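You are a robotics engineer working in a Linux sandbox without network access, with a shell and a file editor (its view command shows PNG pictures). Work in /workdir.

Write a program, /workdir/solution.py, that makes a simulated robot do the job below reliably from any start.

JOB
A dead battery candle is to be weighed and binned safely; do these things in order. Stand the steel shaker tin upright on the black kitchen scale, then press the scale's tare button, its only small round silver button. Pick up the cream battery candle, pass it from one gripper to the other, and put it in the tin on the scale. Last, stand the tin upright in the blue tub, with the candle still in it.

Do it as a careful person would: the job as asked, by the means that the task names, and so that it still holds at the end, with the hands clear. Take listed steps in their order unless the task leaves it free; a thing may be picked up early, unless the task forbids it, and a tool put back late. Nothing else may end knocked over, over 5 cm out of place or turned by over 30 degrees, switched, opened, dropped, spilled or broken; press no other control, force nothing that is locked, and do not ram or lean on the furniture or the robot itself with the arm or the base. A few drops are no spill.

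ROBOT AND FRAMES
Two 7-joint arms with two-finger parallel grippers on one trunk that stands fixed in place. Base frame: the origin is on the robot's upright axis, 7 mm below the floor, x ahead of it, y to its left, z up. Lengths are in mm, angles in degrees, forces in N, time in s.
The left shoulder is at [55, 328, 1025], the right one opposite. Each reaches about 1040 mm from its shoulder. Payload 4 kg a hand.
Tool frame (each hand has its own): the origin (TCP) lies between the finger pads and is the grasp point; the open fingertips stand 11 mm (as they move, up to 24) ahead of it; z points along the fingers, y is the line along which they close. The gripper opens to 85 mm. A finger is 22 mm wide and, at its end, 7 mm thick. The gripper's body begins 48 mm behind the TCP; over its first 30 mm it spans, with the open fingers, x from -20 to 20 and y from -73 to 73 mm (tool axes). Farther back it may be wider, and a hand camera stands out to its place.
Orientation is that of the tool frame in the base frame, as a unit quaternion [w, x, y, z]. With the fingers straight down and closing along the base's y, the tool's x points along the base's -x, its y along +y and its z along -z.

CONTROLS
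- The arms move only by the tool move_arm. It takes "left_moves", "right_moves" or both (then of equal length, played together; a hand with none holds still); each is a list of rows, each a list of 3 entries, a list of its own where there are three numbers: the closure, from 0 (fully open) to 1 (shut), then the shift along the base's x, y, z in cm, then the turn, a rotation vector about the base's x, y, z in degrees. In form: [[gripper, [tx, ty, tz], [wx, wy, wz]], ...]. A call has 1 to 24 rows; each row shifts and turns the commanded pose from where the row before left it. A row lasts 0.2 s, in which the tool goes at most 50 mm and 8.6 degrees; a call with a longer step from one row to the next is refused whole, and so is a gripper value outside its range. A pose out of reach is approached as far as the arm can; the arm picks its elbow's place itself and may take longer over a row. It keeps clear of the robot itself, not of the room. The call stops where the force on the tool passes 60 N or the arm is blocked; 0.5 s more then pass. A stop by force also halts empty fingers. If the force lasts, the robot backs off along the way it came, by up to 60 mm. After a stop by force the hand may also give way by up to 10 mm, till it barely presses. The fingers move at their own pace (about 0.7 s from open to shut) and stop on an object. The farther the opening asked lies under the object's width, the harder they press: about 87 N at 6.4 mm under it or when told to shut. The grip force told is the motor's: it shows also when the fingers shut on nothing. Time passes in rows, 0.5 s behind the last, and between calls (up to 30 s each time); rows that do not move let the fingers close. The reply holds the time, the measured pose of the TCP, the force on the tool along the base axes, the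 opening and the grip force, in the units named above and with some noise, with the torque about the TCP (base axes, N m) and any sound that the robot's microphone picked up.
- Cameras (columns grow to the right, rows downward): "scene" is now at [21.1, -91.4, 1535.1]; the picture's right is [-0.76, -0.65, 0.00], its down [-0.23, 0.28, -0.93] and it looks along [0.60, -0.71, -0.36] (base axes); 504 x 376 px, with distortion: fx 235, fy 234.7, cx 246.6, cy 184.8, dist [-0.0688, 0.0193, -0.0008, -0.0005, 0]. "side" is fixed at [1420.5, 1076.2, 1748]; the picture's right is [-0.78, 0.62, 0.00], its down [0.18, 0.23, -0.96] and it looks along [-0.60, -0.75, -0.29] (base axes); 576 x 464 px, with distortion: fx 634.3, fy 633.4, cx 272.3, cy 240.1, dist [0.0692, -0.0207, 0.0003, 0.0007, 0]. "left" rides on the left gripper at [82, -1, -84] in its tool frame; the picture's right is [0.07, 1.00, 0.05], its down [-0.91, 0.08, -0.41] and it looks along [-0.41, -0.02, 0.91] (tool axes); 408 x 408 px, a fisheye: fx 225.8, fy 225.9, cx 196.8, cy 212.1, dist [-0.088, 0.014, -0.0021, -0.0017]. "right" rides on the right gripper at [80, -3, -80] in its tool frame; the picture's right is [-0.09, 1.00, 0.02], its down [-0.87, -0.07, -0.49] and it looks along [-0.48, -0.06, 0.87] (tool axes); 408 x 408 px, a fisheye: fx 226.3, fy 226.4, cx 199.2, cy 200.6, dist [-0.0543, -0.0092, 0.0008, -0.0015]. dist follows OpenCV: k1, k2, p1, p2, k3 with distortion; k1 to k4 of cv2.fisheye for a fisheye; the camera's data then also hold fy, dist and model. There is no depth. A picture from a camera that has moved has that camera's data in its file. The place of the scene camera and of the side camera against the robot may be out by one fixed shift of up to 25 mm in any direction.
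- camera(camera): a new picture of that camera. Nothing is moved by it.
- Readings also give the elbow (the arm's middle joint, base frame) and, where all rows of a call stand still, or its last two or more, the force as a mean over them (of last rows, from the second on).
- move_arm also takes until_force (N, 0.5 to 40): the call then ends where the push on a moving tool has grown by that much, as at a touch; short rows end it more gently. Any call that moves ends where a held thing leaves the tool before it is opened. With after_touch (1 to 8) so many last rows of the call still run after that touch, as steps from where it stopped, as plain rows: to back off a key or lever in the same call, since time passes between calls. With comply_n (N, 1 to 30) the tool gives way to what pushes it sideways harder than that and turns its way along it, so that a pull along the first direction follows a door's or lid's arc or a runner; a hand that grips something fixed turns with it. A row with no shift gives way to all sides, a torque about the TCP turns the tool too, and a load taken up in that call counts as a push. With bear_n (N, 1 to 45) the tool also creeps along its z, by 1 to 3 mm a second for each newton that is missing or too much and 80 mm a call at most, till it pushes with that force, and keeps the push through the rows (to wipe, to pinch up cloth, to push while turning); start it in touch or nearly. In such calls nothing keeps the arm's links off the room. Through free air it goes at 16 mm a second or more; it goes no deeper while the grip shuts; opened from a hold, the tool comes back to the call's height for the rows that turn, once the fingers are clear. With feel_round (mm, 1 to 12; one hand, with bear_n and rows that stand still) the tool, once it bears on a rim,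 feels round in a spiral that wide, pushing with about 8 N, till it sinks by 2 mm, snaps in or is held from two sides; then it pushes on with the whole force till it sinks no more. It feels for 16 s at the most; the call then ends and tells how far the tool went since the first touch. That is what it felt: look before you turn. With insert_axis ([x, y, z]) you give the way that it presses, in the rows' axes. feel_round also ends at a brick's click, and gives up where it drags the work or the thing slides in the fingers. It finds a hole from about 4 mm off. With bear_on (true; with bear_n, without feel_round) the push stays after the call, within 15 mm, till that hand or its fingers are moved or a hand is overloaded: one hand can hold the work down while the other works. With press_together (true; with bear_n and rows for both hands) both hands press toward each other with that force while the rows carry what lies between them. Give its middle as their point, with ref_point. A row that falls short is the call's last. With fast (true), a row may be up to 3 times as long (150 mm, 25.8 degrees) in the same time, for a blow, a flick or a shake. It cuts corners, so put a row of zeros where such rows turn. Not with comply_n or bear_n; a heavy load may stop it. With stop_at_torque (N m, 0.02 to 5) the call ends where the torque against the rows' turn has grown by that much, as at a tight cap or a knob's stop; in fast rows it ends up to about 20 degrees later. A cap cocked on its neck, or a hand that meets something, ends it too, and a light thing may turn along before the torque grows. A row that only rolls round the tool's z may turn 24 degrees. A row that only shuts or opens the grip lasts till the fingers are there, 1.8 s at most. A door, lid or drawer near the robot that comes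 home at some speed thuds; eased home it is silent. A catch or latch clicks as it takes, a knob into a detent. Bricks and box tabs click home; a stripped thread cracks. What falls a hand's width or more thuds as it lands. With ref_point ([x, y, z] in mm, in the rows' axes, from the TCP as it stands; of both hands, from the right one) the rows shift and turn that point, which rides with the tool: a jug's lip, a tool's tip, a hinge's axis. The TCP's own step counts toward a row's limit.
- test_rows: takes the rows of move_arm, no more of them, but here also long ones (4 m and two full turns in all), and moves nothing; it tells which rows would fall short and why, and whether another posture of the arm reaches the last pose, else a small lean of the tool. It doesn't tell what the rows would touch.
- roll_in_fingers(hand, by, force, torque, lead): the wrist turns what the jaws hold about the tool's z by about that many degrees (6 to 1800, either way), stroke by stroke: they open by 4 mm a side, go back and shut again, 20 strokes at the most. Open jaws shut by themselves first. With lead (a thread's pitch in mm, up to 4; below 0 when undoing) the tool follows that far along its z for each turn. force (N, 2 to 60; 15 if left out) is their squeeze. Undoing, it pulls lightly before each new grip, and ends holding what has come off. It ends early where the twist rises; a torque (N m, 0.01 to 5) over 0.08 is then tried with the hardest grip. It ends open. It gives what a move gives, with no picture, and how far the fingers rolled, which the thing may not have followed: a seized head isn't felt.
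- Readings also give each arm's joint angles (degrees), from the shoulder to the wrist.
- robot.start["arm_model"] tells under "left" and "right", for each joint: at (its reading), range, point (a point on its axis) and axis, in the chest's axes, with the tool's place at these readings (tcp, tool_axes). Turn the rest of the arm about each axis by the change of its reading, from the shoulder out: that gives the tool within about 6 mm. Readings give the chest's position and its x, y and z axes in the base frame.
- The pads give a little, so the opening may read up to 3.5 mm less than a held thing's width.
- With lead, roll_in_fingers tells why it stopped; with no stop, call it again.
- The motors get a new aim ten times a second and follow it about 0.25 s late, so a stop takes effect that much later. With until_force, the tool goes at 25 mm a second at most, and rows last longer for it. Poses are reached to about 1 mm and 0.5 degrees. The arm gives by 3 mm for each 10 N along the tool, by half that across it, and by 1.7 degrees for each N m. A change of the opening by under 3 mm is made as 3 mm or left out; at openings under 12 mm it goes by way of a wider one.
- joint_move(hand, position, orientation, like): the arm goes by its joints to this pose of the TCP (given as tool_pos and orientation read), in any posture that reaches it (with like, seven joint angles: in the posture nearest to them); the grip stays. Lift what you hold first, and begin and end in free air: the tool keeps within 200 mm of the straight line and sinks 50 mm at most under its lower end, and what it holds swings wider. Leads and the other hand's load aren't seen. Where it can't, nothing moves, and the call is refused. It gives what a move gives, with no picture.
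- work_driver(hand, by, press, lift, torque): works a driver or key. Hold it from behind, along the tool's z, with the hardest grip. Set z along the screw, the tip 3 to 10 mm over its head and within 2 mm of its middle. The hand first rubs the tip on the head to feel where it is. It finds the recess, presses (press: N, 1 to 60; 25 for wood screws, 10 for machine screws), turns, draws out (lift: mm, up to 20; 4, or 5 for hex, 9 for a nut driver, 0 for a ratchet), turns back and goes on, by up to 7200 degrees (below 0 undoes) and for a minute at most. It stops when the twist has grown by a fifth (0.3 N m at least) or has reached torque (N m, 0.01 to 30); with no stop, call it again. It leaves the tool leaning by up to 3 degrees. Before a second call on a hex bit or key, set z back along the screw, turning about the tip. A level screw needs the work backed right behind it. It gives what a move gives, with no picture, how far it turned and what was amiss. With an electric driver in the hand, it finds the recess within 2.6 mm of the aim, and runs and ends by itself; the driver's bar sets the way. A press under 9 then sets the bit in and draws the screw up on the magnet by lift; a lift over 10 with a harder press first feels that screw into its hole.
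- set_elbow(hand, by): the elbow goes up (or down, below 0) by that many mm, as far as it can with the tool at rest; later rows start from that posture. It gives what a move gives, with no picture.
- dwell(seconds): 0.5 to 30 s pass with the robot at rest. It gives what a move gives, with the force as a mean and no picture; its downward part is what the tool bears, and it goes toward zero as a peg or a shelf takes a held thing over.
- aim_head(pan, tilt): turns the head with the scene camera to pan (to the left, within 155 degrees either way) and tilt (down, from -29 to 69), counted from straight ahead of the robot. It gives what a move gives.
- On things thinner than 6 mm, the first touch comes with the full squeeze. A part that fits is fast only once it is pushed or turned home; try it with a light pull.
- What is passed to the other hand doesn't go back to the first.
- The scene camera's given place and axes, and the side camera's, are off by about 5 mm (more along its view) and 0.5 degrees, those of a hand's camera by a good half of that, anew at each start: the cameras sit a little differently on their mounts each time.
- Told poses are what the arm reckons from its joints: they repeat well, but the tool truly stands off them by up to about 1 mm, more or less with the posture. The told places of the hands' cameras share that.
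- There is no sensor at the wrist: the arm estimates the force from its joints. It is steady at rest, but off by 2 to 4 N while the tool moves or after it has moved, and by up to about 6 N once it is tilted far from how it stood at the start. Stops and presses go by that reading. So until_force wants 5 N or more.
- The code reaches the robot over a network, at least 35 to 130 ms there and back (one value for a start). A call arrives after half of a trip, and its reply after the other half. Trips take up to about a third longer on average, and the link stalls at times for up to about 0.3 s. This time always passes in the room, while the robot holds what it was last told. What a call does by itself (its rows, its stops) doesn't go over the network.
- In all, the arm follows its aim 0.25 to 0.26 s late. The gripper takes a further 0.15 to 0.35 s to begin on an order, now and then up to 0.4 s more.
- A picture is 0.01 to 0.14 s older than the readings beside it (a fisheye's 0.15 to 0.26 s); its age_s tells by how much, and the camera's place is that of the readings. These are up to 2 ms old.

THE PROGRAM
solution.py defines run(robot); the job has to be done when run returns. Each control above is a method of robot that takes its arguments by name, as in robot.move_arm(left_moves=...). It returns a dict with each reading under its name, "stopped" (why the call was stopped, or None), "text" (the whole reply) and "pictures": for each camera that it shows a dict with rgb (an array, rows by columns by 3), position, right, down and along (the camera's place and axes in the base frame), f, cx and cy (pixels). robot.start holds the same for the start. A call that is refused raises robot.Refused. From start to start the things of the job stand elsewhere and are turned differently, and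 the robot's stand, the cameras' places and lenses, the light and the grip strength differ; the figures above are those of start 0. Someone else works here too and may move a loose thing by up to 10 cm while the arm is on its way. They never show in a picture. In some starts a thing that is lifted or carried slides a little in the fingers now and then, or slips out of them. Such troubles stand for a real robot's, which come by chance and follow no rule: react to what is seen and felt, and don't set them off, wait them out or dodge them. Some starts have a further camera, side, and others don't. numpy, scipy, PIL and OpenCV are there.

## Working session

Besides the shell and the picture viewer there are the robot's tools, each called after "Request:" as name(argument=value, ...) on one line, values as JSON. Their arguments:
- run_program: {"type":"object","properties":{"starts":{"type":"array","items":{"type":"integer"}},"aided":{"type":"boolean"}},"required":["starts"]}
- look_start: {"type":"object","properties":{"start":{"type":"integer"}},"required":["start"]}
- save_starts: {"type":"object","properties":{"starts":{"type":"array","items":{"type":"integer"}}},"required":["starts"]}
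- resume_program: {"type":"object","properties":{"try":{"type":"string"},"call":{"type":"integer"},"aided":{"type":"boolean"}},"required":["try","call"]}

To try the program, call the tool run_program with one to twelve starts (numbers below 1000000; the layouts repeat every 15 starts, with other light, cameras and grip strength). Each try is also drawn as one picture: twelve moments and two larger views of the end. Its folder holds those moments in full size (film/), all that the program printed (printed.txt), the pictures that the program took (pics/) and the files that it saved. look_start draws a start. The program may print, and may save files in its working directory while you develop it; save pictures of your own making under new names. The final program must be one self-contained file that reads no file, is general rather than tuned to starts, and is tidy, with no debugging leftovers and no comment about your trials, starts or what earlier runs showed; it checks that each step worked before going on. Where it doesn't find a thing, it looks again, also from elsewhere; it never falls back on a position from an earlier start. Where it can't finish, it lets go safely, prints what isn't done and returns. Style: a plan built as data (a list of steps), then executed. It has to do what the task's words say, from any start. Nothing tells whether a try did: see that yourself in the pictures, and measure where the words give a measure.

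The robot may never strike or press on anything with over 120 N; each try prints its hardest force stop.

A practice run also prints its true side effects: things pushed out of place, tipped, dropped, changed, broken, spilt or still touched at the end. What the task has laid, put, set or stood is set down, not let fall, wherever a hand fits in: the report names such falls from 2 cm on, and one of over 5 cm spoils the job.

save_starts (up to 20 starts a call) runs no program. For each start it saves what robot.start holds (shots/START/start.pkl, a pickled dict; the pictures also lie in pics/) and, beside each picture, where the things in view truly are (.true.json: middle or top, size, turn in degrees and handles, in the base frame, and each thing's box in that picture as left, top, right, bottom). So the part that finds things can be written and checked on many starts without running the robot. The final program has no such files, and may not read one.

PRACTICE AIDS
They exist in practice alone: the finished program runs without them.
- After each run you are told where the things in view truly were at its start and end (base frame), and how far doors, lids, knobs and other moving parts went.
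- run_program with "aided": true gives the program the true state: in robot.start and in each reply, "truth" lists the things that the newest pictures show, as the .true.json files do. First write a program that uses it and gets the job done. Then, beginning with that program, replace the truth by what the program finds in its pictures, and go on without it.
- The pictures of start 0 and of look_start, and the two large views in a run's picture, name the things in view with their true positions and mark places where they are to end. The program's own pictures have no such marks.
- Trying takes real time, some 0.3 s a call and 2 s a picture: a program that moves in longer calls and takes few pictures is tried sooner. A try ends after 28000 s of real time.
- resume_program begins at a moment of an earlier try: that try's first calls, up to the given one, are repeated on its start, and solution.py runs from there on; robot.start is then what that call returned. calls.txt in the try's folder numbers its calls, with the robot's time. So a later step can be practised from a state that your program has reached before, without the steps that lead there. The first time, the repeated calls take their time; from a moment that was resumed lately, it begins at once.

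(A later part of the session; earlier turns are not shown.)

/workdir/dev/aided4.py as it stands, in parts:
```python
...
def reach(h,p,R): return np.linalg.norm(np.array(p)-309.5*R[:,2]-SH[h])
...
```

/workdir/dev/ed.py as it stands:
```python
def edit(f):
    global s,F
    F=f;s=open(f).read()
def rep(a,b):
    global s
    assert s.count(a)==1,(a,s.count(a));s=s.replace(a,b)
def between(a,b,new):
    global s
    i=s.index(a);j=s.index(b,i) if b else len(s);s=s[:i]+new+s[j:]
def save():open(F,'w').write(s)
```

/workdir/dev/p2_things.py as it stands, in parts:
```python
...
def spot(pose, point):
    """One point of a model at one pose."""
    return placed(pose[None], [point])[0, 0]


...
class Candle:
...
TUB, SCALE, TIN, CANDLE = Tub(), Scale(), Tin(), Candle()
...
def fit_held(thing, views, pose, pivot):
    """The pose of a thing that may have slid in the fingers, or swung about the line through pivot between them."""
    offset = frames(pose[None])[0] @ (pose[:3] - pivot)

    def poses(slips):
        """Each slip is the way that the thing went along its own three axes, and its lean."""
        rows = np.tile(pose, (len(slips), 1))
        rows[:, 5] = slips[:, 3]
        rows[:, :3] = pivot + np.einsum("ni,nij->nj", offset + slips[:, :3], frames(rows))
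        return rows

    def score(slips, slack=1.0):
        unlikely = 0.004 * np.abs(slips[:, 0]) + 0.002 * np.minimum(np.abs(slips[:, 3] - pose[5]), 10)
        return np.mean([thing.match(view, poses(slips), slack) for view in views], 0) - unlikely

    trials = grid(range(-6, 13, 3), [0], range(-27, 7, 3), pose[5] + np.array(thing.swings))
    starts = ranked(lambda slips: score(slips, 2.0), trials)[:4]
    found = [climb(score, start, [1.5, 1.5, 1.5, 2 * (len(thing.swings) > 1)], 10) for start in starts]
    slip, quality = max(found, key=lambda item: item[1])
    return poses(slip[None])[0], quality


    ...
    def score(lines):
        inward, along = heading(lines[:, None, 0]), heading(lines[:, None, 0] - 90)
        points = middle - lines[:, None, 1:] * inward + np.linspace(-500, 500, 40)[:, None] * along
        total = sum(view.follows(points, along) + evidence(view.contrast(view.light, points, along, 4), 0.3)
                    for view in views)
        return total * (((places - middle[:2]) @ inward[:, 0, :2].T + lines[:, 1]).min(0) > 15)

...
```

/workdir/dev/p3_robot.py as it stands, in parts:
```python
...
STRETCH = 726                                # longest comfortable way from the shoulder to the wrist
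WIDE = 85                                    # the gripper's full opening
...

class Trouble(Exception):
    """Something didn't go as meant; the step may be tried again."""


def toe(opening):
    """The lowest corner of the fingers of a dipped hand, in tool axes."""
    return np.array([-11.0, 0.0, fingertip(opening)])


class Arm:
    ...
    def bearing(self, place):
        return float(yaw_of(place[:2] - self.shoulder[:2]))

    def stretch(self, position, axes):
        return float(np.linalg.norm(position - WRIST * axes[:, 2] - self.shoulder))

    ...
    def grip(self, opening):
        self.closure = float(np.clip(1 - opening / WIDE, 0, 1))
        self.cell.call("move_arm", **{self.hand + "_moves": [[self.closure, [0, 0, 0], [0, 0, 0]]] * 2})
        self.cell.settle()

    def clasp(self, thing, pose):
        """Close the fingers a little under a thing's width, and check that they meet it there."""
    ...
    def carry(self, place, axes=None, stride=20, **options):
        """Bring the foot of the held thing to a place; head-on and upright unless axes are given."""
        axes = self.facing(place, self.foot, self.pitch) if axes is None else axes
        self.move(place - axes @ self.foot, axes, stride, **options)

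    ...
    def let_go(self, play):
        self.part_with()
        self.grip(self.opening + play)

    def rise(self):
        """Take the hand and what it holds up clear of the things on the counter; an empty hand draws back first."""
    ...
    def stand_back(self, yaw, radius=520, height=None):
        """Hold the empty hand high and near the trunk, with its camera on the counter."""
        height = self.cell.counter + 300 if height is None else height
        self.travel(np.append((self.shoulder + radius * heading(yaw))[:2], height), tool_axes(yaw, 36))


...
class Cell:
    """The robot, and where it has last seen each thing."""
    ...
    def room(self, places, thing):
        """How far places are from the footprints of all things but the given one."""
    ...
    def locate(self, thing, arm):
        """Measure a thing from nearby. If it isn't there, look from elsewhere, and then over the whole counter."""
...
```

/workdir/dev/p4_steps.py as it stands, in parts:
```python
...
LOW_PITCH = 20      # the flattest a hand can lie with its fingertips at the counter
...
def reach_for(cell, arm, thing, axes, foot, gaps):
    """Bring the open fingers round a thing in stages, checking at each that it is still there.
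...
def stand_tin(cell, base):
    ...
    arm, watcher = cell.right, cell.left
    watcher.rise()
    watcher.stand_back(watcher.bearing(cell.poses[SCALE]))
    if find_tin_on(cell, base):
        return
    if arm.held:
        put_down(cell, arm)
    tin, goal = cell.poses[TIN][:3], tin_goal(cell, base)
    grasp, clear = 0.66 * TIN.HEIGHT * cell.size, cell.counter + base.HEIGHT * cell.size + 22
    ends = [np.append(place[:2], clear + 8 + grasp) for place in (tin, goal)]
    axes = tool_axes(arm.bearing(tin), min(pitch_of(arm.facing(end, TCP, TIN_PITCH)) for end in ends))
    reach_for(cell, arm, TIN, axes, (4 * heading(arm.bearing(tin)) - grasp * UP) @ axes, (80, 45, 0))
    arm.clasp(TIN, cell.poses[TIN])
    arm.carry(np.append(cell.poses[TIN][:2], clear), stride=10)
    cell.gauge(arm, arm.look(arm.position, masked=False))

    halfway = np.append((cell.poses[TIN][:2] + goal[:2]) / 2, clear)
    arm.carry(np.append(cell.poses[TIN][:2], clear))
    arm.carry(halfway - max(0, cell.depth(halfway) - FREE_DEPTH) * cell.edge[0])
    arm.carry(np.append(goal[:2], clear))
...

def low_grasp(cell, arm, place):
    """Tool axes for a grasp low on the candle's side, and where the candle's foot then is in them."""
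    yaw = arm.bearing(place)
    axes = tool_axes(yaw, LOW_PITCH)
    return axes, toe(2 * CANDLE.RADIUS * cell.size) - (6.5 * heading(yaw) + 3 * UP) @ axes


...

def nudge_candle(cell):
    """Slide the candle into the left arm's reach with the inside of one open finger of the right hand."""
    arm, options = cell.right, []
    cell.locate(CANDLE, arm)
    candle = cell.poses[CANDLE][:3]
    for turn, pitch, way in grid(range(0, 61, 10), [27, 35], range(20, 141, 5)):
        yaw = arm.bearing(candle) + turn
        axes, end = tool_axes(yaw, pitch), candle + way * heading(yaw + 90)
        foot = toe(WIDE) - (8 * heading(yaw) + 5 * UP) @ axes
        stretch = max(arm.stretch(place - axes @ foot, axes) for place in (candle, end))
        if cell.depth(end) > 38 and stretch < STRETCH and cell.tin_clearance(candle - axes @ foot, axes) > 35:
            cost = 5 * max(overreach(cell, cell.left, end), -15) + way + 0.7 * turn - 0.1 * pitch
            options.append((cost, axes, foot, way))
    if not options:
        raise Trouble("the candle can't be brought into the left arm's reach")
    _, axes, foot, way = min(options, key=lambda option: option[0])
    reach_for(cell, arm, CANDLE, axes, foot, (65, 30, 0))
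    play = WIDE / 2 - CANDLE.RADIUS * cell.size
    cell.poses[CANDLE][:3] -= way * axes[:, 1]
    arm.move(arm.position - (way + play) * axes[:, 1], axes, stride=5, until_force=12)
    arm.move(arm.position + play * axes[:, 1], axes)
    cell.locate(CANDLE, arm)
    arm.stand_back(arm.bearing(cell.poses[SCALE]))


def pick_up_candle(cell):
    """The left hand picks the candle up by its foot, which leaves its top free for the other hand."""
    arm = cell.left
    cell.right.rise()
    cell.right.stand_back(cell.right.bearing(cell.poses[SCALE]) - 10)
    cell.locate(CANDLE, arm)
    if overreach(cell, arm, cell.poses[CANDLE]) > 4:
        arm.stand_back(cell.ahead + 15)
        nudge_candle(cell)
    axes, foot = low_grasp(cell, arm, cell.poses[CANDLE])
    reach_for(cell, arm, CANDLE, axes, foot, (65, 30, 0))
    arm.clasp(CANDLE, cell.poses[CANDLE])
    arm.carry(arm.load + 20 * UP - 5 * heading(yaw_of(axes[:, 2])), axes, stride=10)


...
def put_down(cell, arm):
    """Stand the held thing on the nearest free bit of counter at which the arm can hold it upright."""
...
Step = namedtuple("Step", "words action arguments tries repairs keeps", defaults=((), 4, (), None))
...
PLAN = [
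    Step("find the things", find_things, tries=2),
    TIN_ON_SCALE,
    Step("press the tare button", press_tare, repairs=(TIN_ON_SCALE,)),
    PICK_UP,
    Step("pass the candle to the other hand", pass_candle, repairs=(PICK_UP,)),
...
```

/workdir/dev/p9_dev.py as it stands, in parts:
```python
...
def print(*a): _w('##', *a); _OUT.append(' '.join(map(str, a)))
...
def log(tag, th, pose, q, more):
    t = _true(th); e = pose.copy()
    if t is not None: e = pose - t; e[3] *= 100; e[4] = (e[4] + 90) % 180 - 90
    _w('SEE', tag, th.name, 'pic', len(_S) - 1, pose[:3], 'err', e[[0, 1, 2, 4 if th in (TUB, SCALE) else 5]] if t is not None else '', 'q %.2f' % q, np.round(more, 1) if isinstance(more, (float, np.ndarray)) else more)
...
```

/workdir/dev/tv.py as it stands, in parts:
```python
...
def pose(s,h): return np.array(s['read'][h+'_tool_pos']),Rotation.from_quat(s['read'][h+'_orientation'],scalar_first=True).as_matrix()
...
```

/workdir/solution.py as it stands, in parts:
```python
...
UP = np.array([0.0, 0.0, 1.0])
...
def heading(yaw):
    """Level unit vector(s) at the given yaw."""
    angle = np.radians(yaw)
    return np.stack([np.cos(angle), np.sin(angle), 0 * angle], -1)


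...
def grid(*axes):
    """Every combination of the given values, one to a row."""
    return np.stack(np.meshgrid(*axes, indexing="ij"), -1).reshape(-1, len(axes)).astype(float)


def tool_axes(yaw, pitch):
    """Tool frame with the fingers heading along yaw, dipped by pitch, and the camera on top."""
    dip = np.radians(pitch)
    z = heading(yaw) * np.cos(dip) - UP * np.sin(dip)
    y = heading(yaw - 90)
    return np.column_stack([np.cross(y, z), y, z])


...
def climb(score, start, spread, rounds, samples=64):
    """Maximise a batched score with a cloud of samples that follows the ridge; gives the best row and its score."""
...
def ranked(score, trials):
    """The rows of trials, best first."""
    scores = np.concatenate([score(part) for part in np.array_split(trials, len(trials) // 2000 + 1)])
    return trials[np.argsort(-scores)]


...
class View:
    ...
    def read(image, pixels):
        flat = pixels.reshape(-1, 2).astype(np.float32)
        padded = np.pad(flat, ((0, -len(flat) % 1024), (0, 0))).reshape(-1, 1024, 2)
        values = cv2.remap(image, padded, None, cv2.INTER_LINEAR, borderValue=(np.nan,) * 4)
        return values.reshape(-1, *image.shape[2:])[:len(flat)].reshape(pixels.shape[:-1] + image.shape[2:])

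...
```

```bash
cd /workdir; cp solution.py dev/old/solution_016.py; python - <<'E'
exec(open('dev/ed.py').read())
edit('dev/p2_things.py')
rep('''    starts = ranked(lambda slips: score(slips, 2.0), trials)[:4]
    found = [climb(score, start, [1.5, 1.5, 1.5, 2 * (len(thing.swings) > 1)], 10) for start in starts]
''','''    starts = [[0, 0, 0, pose[5]], *ranked(lambda slips: score(slips, 2.0), trials)[:6]]
    found = [climb(score, start, [1.5, 1.5, 1.5, 2 * (len(thing.swings) > 1)], 16) for start in starts]
''')
save()
edit('dev/p4_steps.py')
rep('grasp, clear = 0.66 * TIN.HEIGHT * cell.size,','grasp, clear = TUB.HEIGHT * cell.size + 19,')
rep('(4 * heading(arm.bearing(tin))','(7 * heading(arm.bearing(tin))')
between('def low_grasp(','def nudge_candle(','''def low_grasp(cell, yaw):
    """Tool axes for a grasp low on the candle's side, and where the candle's foot then is in them."""
    axes = tool_axes(yaw, LOW_PITCH)
    return axes, toe(2 * CANDLE.RADIUS * cell.size) - (6.5 * heading(yaw) + 3 * UP) @ axes


def overreach(cell, place, turn=0):
    """By how much a candle at this place is beyond the left arm's reach."""
    axes, foot = low_grasp(cell, cell.left.bearing(place) + turn)
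    return cell.left.stretch(place[:3] - axes @ foot, axes) - STRETCH


''')
rep('overreach(cell, cell.left, end)','overreach(cell, end)')
between('    if overreach(cell, arm, cell.poses[CANDLE]) > 4:','    arm.clasp(CANDLE','''    if overreach(cell, cell.poses[CANDLE]) > 4:
        arm.stand_back(cell.ahead + 15)
        nudge_candle(cell)
    candle = cell.poses[CANDLE][:3]

    def cramp(turn):
        """By how much the open hand would come too near the other things."""
        yaw = arm.bearing(candle) + turn
        return max(0, 5 - cell.room(candle + HAND_OUTLINE @ heading([yaw, yaw + 90]), CANDLE).min())

    turn = min(range(-50, 51, 5), key=lambda turn: cramp(turn) + 5 * max(overreach(cell, candle, turn), 0) + abs(turn) / 9)
    arm.grip(WIDE - min(2 * cramp(turn), 28))
    axes, foot = low_grasp(cell, arm.bearing(candle) + turn)
    log('turn', CANDLE, cell.poses[CANDLE], turn, cramp(turn))  #DEV
    reach_for(cell, arm, CANDLE, axes, foot, (65, 30, 0))
''')
rep('''    cell.locate(CANDLE, arm)
    arm.stand_back(arm.bearing(cell.poses[SCALE]))
''','''    cell.locate(CANDLE, arm)
    arm.stand_back(arm.bearing(cell.poses[SCALE]))
    if overreach(cell, cell.poses[CANDLE]) > 4:
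        raise Trouble("the candle is still out of the left arm's reach")
''')
save()
edit('dev/p3_robot.py')
rep('''

class Trouble(''','''HAND_OUTLINE = np.vstack([grid([8, -20], [-50, 0, 50]), grid([-50, -85], [-72, 0, 72])])


class Trouble(''')
save()
E
cat > dev/p8_faults.py <<'E'


# ---- fault injection for testing the recovery paths
def _inject(robot):
    key = [int(v) for t in robot.start['truth'] if 'shaker' in t['name'] for v in t['centre'][:2]]
    fault = {781: 'drop_right', 832: 'tin_off', 784: 'drop_tin', 811: 'base_moved', 827: 'lost', 808: 'drop_left', 837: 'candle_near', 901: 'giveup'}.get(key[0])
    print('FAULT', fault)
    def after(words, f):
        i = [s.words for s in PLAN].index(words); PLAN.insert(i + 1, Step('FAULT', f, tries=1))
    def blink(arm):
        c = arm.closure; arm.grip(WIDE); arm.closure = c
    if fault == 'drop_right': after('pass the candle to the other hand', lambda c: blink(c.right))
    if fault == 'drop_left':
        def f(c): c.left.carry(c.left.load + 45 * UP); blink(c.left)
        after('pick up the candle', f)
    if fault == 'tin_off':
        def f(c):
            a, old = c.right, c.poses[TIN].copy(); ax = tool_axes(a.bearing(old), 25)
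            reach_for(c, a, TIN, ax, (7 * heading(a.bearing(old)) - 85 * UP) @ ax, (80, 45, 0)); a.clasp(TIN, c.poses[TIN]); put_down(c, a); a.rise(); c.poses[TIN] = old
        after('press the tare button', f)
    if fault in ('drop_tin', 'base_moved'):
        g, n = Cell.gauge, [0]
        def gauge(c, arm, *v):
            r = g(c, arm, *v)
            if arm.held is TIN:
                n[0] += 1
                if fault == 'drop_tin' and n[0] in (1, 4): blink(arm)
            return r
        Cell.gauge = gauge
    if fault == 'base_moved':
        global find_tin_on
        fo, seen = find_tin_on, set()
        def find_tin_on(c, base):
            r = fo(c, base)
            if base not in seen: seen.add(base); c.poses[base][:2] += [-40, -60] if base is SCALE else [30, 70]
            return r
    if fault == 'lost':
        def f(c): c.poses[TIN][:2] += [-60, -250]; c.poses[CANDLE][:2] += [-30, 260]
        after('find the things', f)
    if fault == 'candle_near':
        def f(c):
            pick_up_candle(c); a = c.left; p = spot(c.poses[SCALE], [-83 - 21 - 14, 70, 0]); a.carry(a.load + 15 * UP)
            ax = tool_axes(a.bearing(p) - 40, 20); a.carry(p + 35 * UP, ax); a.carry(p + UP, ax, stride=5); a.let_go(12); a.rise(); a.grip(WIDE)
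        after('press the tare button', f)
    if fault == 'giveup':
        def f(c): raise Trouble('test')
        after('pass the candle to the other hand', f)
_run0 = run
def run(robot): _inject(robot); _run0(robot)
E
cat dev/p[1-4]_*.py dev/p8_faults.py dev/p9_dev.py > solution.py; python -c "import solution"; rm -rf __pycache__
```

```text
(no output)
```

Request:
run_program(starts=[47,56,53,55,58,50,52,42], aided=true)

```text
start 47: the program ran to its end; ended at 586 s after 444 calls; force stops 0; side effects: none; picture: runs/017_start47/film.png
truly, at the start (base frame, mm): small shaker tin middle [781.0, -393.0, 1105.0], turned 142.0 degrees; kitchen scale pan top [855.0, -195.0, 1056.0], turned -70.0 degrees; kitchen scale tare button middle [774.0, -284.0, 1057.0], slid to -0.0 (shut 0.0, open 2.0); battery candle middle [773.0, -2.0, 1079.0], turned -61.0 degrees
truly, at the end (base frame, mm): small shaker tin middle [852.0, -192.0, 1123.0], turned 158.0 degrees; kitchen scale pan top [855.0, -195.0, 1056.0], turned -70.0 degrees; kitchen scale tare button middle [774.0, -284.0, 1057.0], slid to -0.0 (shut 0.0, open 2.0); battery candle middle [826.0, 68.0, 1059.0], turned 109.0 degrees; blue tub top [807.0, -629.0, 1042.0], turned 120.0 degrees
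truly, parts that move: kitchen scale tare button slides from 0 (shut) to 2 (open) mm: -0 at the start, -0 to 2.1 on the way, -0 at the end; first candle button slides from 0 (shut) to 3 (open) mm: -0 at the start, -0 to -0 on the way, -0 at the end
FAULT drop_right
Trying to put the candle in the tin: the candle has left the right hand
Trying to take the candle again: the candle is not to be seen standing anywhere
Trying to take the candle again: the candle is not to be seen standing anywhere
Trying to take the candle again: the candle is not to be seen standing anywhere
Trying to take the candle again: the candle is not to be seen standing anywhere
Not done: put the candle in the tin; stand the tin in the blue tub; take the hands clear 6 steps 444 calls 111 pics 586.4 s

start 56: the program ran to its end; ended at 416 s after 341 calls; force stops 0; side effects: none; picture: runs/017_start56/film.png
truly, at the start (base frame, mm): small shaker tin middle [832.0, -435.0, 1015.0], turned 73.0 degrees; kitchen scale pan top [859.0, -219.0, 970.0], turned -83.0 degrees; kitchen scale tare button middle [769.0, -282.0, 971.0], slid to -0.0 (shut 0.0, open 2.0); battery candle middle [860.0, 143.0, 991.0], turned 143.0 degrees
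truly, at the end (base frame, mm): small shaker tin middle [858.0, -220.0, 1031.0], turned 137.0 degrees; kitchen scale pan top [859.0, -219.0, 970.0], turned -83.0 degrees; kitchen scale tare button middle [769.0, -282.0, 971.0], slid to -0.0 (shut 0.0, open 2.0); battery candle middle [777.0, 46.0, 991.0], turned 90.0 degrees; blue tub top [864.0, -601.0, 957.0], turned 177.0 degrees; first candle button middle [787.0, 46.0, 1008.0], slid to -0.0 (shut 0.0, open 3.0); kitchen scale middle [843.0, -221.0, 962.0], turned -83.0 degrees; bitters bottle middle [983.0, -83.0, 1024.0], turned -70.0 degrees; bitters bottle middle [1001.0, -203.0, 1024.0], turned -3.0 degrees; three sided menu stand middle [1011.0, 131.0, 1050.0], turned 24.0 degrees; bitters bottle middle [1076.0, -81.0, 1024.0], turned -48.0 degrees; bitters bottle middle [1059.0, -267.0, 1024.0], turned 13.0 degrees; bitters bottle middle [1095.0, -203.0, 1024.0], turned -81.0 degrees
truly, parts that move: kitchen scale tare button slides from 0 (shut) to 2 (open) mm: -0 at the start, -0 to 1 on the way, -0 at the end; first candle button slides from 0 (shut) to 3 (open) mm: -0 at the start, -0 to -0 on the way, -0 at the end
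FAULT tin_off
Trying to stand the tin on the scale: the tin is no longer seen where it was
Trying to put the candle in the tin: the tin is no longer seen where it was
Trying to take the candle again: it found no way there; nothing moved
Trying to take the candle again: it found no way there; nothing moved
Trying to take the candle again: it found no way there; nothing moved
Trying to take the candle again: it found no way there; nothing moved
Not done: put the candle in the tin; stand the tin in the blue tub; take the hands clear 6 steps 337 calls 57 pics 415.9 s

start 53: the program ran to its end; ended at 514 s after 382 calls; force stops 0; side effects: bar tin tipped; scale was pushed out of place; picture: runs/017_start53/film.png
truly, at the start (base frame, mm): small shaker tin middle [784.0, -309.0, 1121.0], turned -68.0 degrees; kitchen scale pan top [904.0, -94.0, 1072.0], turned -92.0 degrees; kitchen scale tare button middle [794.0, -146.0, 1073.0], slid to -0.0 (shut 0.0, open 2.0); battery candle middle [953.0, 258.0, 1095.0], turned -116.0 degrees
truly, at the end (base frame, mm): small shaker tin middle [887.0, -109.0, 1089.0], turned -160.0 degrees; kitchen scale pan top [922.0, 100.0, 1072.0], turned -95.0 degrees; kitchen scale tare button middle [810.0, 52.0, 1073.0], slid to -0.0 (shut 0.0, open 2.0); battery candle middle [953.0, 258.0, 1095.0], turned -116.0 degrees; blue tub top [925.0, -662.0, 1057.0], turned -164.0 degrees
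truly, parts that move: kitchen scale tare button slides from 0 (shut) to 2 (open) mm: -0 at the start, -0 to -0 on the way, -0 at the end; first candle button slides from 0 (shut) to 3 (open) mm: -0 at the start, -0 to -0 on the way, -0 at the end
FAULT drop_tin
Trying to stand the tin on the scale: the tin is no longer seen where it was
Trying to stand the tin on the scale: the tin is not to be seen standing anywhere
Trying to stand the tin on the scale: the tin is not to be seen standing anywhere
Trying to stand the tin on the scale: the tin is not to be seen standing anywhere
Trying to stand the tin on the scale: the tin is not to be seen standing anywhere
Not done: stand the tin on the scale; press the tare button; pick up the candle; pass the candle to the other hand; put the candle in the tin; stand the tin in the blue tub; take the hands clear 1 steps 382 calls 101 pics 513.8 s

start 55: the program ran to its end; ended at 427 s after 326 calls; force stops 0; side effects: bar tin tipped; picture: runs/017_start55/film.png
truly, at the start (base frame, mm): small shaker tin middle [811.0, -414.0, 1031.0], turned -41.0 degrees; kitchen scale pan top [836.0, -200.0, 987.0], turned -97.0 degrees; kitchen scale tare button middle [732.0, -240.0, 988.0], slid to -0.0 (shut 0.0, open 2.0); battery candle middle [730.0, 82.0, 1008.0], turned -147.0 degrees; blue tub top [777.0, -785.0, 974.0], turned -6.0 degrees
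truly, at the end (base frame, mm): small shaker tin middle [760.0, -474.0, 1002.0], turned -33.0 degrees; kitchen scale pan top [836.0, -200.0, 987.0], turned -97.0 degrees; kitchen scale tare button middle [732.0, -240.0, 988.0], slid to -0.0 (shut 0.0, open 2.0); battery candle middle [730.0, 82.0, 1008.0], turned -147.0 degrees; blue tub top [777.0, -785.0, 974.0], turned -6.0 degrees
truly, parts that move: kitchen scale tare button slides from 0 (shut) to 2 (open) mm: -0 at the start, -0 to -0 on the way, -0 at the end; first candle button slides from 0 (shut) to 3 (open) mm: -0 at the start, -0 to -0 on the way, -0 at the end
FAULT base_moved
Trying to stand the tin on the scale: the tin is no longer seen where it was
Trying to stand the tin on the scale: the tin is not to be seen standing anywhere
Trying to stand the tin on the scale: the tin is not to be seen standing anywhere
Trying to stand the tin on the scale: the tin is not to be seen standing anywhere
Trying to stand the tin on the scale: the tin is not to be seen standing anywhere
Not done: stand the tin on the scale; press the tare button; pick up the candle; pass the candle to the other hand; put the candle in the tin; stand the tin in the blue tub; take the hands clear 1 steps 326 calls 90 pics 426.9 s

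start 58: the program ran to its end; ended at 367 s after 284 calls; force stops 0; side effects: none; picture: runs/017_start58/film.png
truly, at the start (base frame, mm): small shaker tin middle [827.0, -275.0, 992.0], turned -144.0 degrees; kitchen scale pan top [883.0, -71.0, 949.0], turned -78.0 degrees; battery candle middle [865.0, 255.0, 969.0], turned 79.0 degrees; blue tub top [867.0, -530.0, 936.0], turned -14.0 degrees
truly, at the end (base frame, mm): small shaker tin middle [862.0, -530.0, 996.0], turned -160.0 degrees; kitchen scale pan top [883.0, -71.0, 949.0], turned -78.0 degrees; kitchen scale tare button middle [800.0, -141.0, 950.0], slid to -0.0 (shut 0.0, open 2.0); battery candle middle [860.0, -529.0, 977.0], turned -14.0 degrees; blue tub top [867.0, -530.0, 936.0], turned -14.0 degrees; first candle button middle [858.0, -538.0, 994.0], slid to -0.0 (shut 0.0, open 3.0); blue tub middle [867.0, -530.0, 965.0], turned -14.0 degrees
truly, parts that move: first candle button slides from 0 (shut) to 3 (open) mm: -0 at the start, -0 to -0 on the way, -0 at the end; kitchen scale tare button slides from 0 (shut) to 2 (open) mm: -0 at the start, -0 to 1.8 on the way, -0 at the end
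FAULT lost
The tin is found again.
The candle is found again. 9 steps 284 calls 64 pics 367.4 s

start 50: the program ran to its end; ended at 391 s after 286 calls; force stops 0; side effects: none; picture: runs/017_start50/film.png
truly, at the start (base frame, mm): small shaker tin middle [808.0, -386.0, 1002.0], turned -29.0 degrees; kitchen scale pan top [848.0, -182.0, 959.0], turned -96.0 degrees; kitchen scale tare button middle [747.0, -222.0, 960.0], slid to -0.0 (shut 0.0, open 2.0); battery candle middle [941.0, 63.0, 979.0], turned -87.0 degrees
truly, at the end (base frame, mm): small shaker tin middle [814.0, -588.0, 1006.0], turned -41.0 degrees; kitchen scale pan top [848.0, -182.0, 959.0], turned -96.0 degrees; kitchen scale tare button middle [747.0, -222.0, 960.0], slid to -0.0 (shut 0.0, open 2.0); battery candle middle [812.0, -591.0, 987.0], turned -172.0 degrees; first candle button middle [810.0, -582.0, 1004.0], slid to -0.0 (shut 0.0, open 3.0); blue tub middle [816.0, -590.0, 975.0], turned 151.0 degrees
truly, parts that move: kitchen scale tare button slides from 0 (shut) to 2 (open) mm: -0 at the start, -0 to 1.6 on the way, -0 at the end; first candle button slides from 0 (shut) to 3 (open) mm: -0 at the start, -0 to -0 on the way, -0 at the end
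FAULT drop_left
Trying to pass the candle to the other hand: the candle has left the left hand 9 steps 286 calls 57 pics 391.3 s

start 52: the program ran to its end; ended at 396 s after 301 calls; force stops 0; side effects: none; picture: runs/017_start52/film.png
truly, at the start (base frame, mm): small shaker tin middle [837.0, -399.0, 1007.0], turned 99.0 degrees; kitchen scale pan top [812.0, -231.0, 964.0], turned -97.0 degrees; kitchen scale tare button middle [710.0, -269.0, 965.0], slid to -0.0 (shut 0.0, open 2.0); battery candle middle [790.0, 140.0, 984.0], turned -130.0 degrees; blue tub top [803.0, -646.0, 951.0], turned -23.0 degrees
truly, at the end (base frame, mm): small shaker tin middle [798.0, -645.0, 1011.0], turned 80.0 degrees; kitchen scale pan top [812.0, -231.0, 964.0], turned -97.0 degrees; kitchen scale tare button middle [710.0, -269.0, 965.0], slid to -0.0 (shut 0.0, open 2.0); battery candle middle [795.0, -644.0, 991.0], turned 138.0 degrees; blue tub top [804.0, -646.0, 951.0], turned -23.0 degrees; blue tub middle [804.0, -646.0, 979.0], turned -23.0 degrees; syrup bottle middle [942.0, -517.0, 1062.0], turned -61.0 degrees; three sided menu stand middle [938.0, 519.0, 1042.0], turned -20.0 degrees
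truly, parts that move: kitchen scale tare button slides from 0 (shut) to 2 (open) mm: -0 at the start, -0 to 1.4 on the way, -0 at the end; first candle button slides from 0 (shut) to 3 (open) mm: -0 at the start, -0 to -0 on the way, -0 at the end
FAULT candle_near 9 steps 301 calls 57 pics 396.1 s

start 42: the program ran to its end; ended at 286 s after 214 calls; force stops 0; side effects: none; picture: runs/017_start42/film.png
truly, at the start (base frame, mm): small shaker tin middle [901.0, -417.0, 1141.0], turned 164.0 degrees; kitchen scale pan top [890.0, -248.0, 1092.0], turned -76.0 degrees; kitchen scale tare button middle [799.0, -331.0, 1093.0], slid to -0.0 (shut 0.0, open 2.0); battery candle middle [878.0, 96.0, 1115.0], turned 86.0 degrees; blue tub top [870.0, -768.0, 1077.0], turned 157.0 degrees
truly, at the end (base frame, mm): small shaker tin middle [883.0, -250.0, 1160.0], turned 174.0 degrees; kitchen scale pan top [890.0, -248.0, 1092.0], turned -76.0 degrees; kitchen scale tare button middle [799.0, -331.0, 1093.0], slid to -0.0 (shut 0.0, open 2.0); battery candle middle [782.0, 51.0, 1115.0], turned 35.0 degrees; blue tub top [870.0, -768.0, 1077.0], turned 157.0 degrees; first candle button middle [788.0, 43.0, 1134.0], slid to -0.0 (shut 0.0, open 3.0); bitters bottle middle [993.0, -42.0, 1151.0], turned -56.0 degrees; three sided menu stand middle [1030.0, 261.0, 1180.0], turned 21.0 degrees; kitchen scale middle [872.0, -252.0, 1082.0], turned -76.0 degrees; bitters bottle middle [1038.0, -155.0, 1151.0], turned 9.0 degrees; bitters bottle middle [1128.0, -100.0, 1151.0], turned -55.0 degrees
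truly, parts that move: kitchen scale tare button slides from 0 (shut) to 2 (open) mm: -0 at the start, -0 to 0.9 on the way, -0 at the end; first candle button slides from 0 (shut) to 3 (open) mm: -0 at the start, -0 to -0 on the way, -0 at the end
FAULT giveup
Trying to stand the tin on the scale: the tin is no longer seen where it was
Trying to FAULT: test
Not done: FAULT; put the candle in the tin; stand the tin in the blue tub; take the hands clear 5 steps 214 calls 38 pics 285.8 s
```

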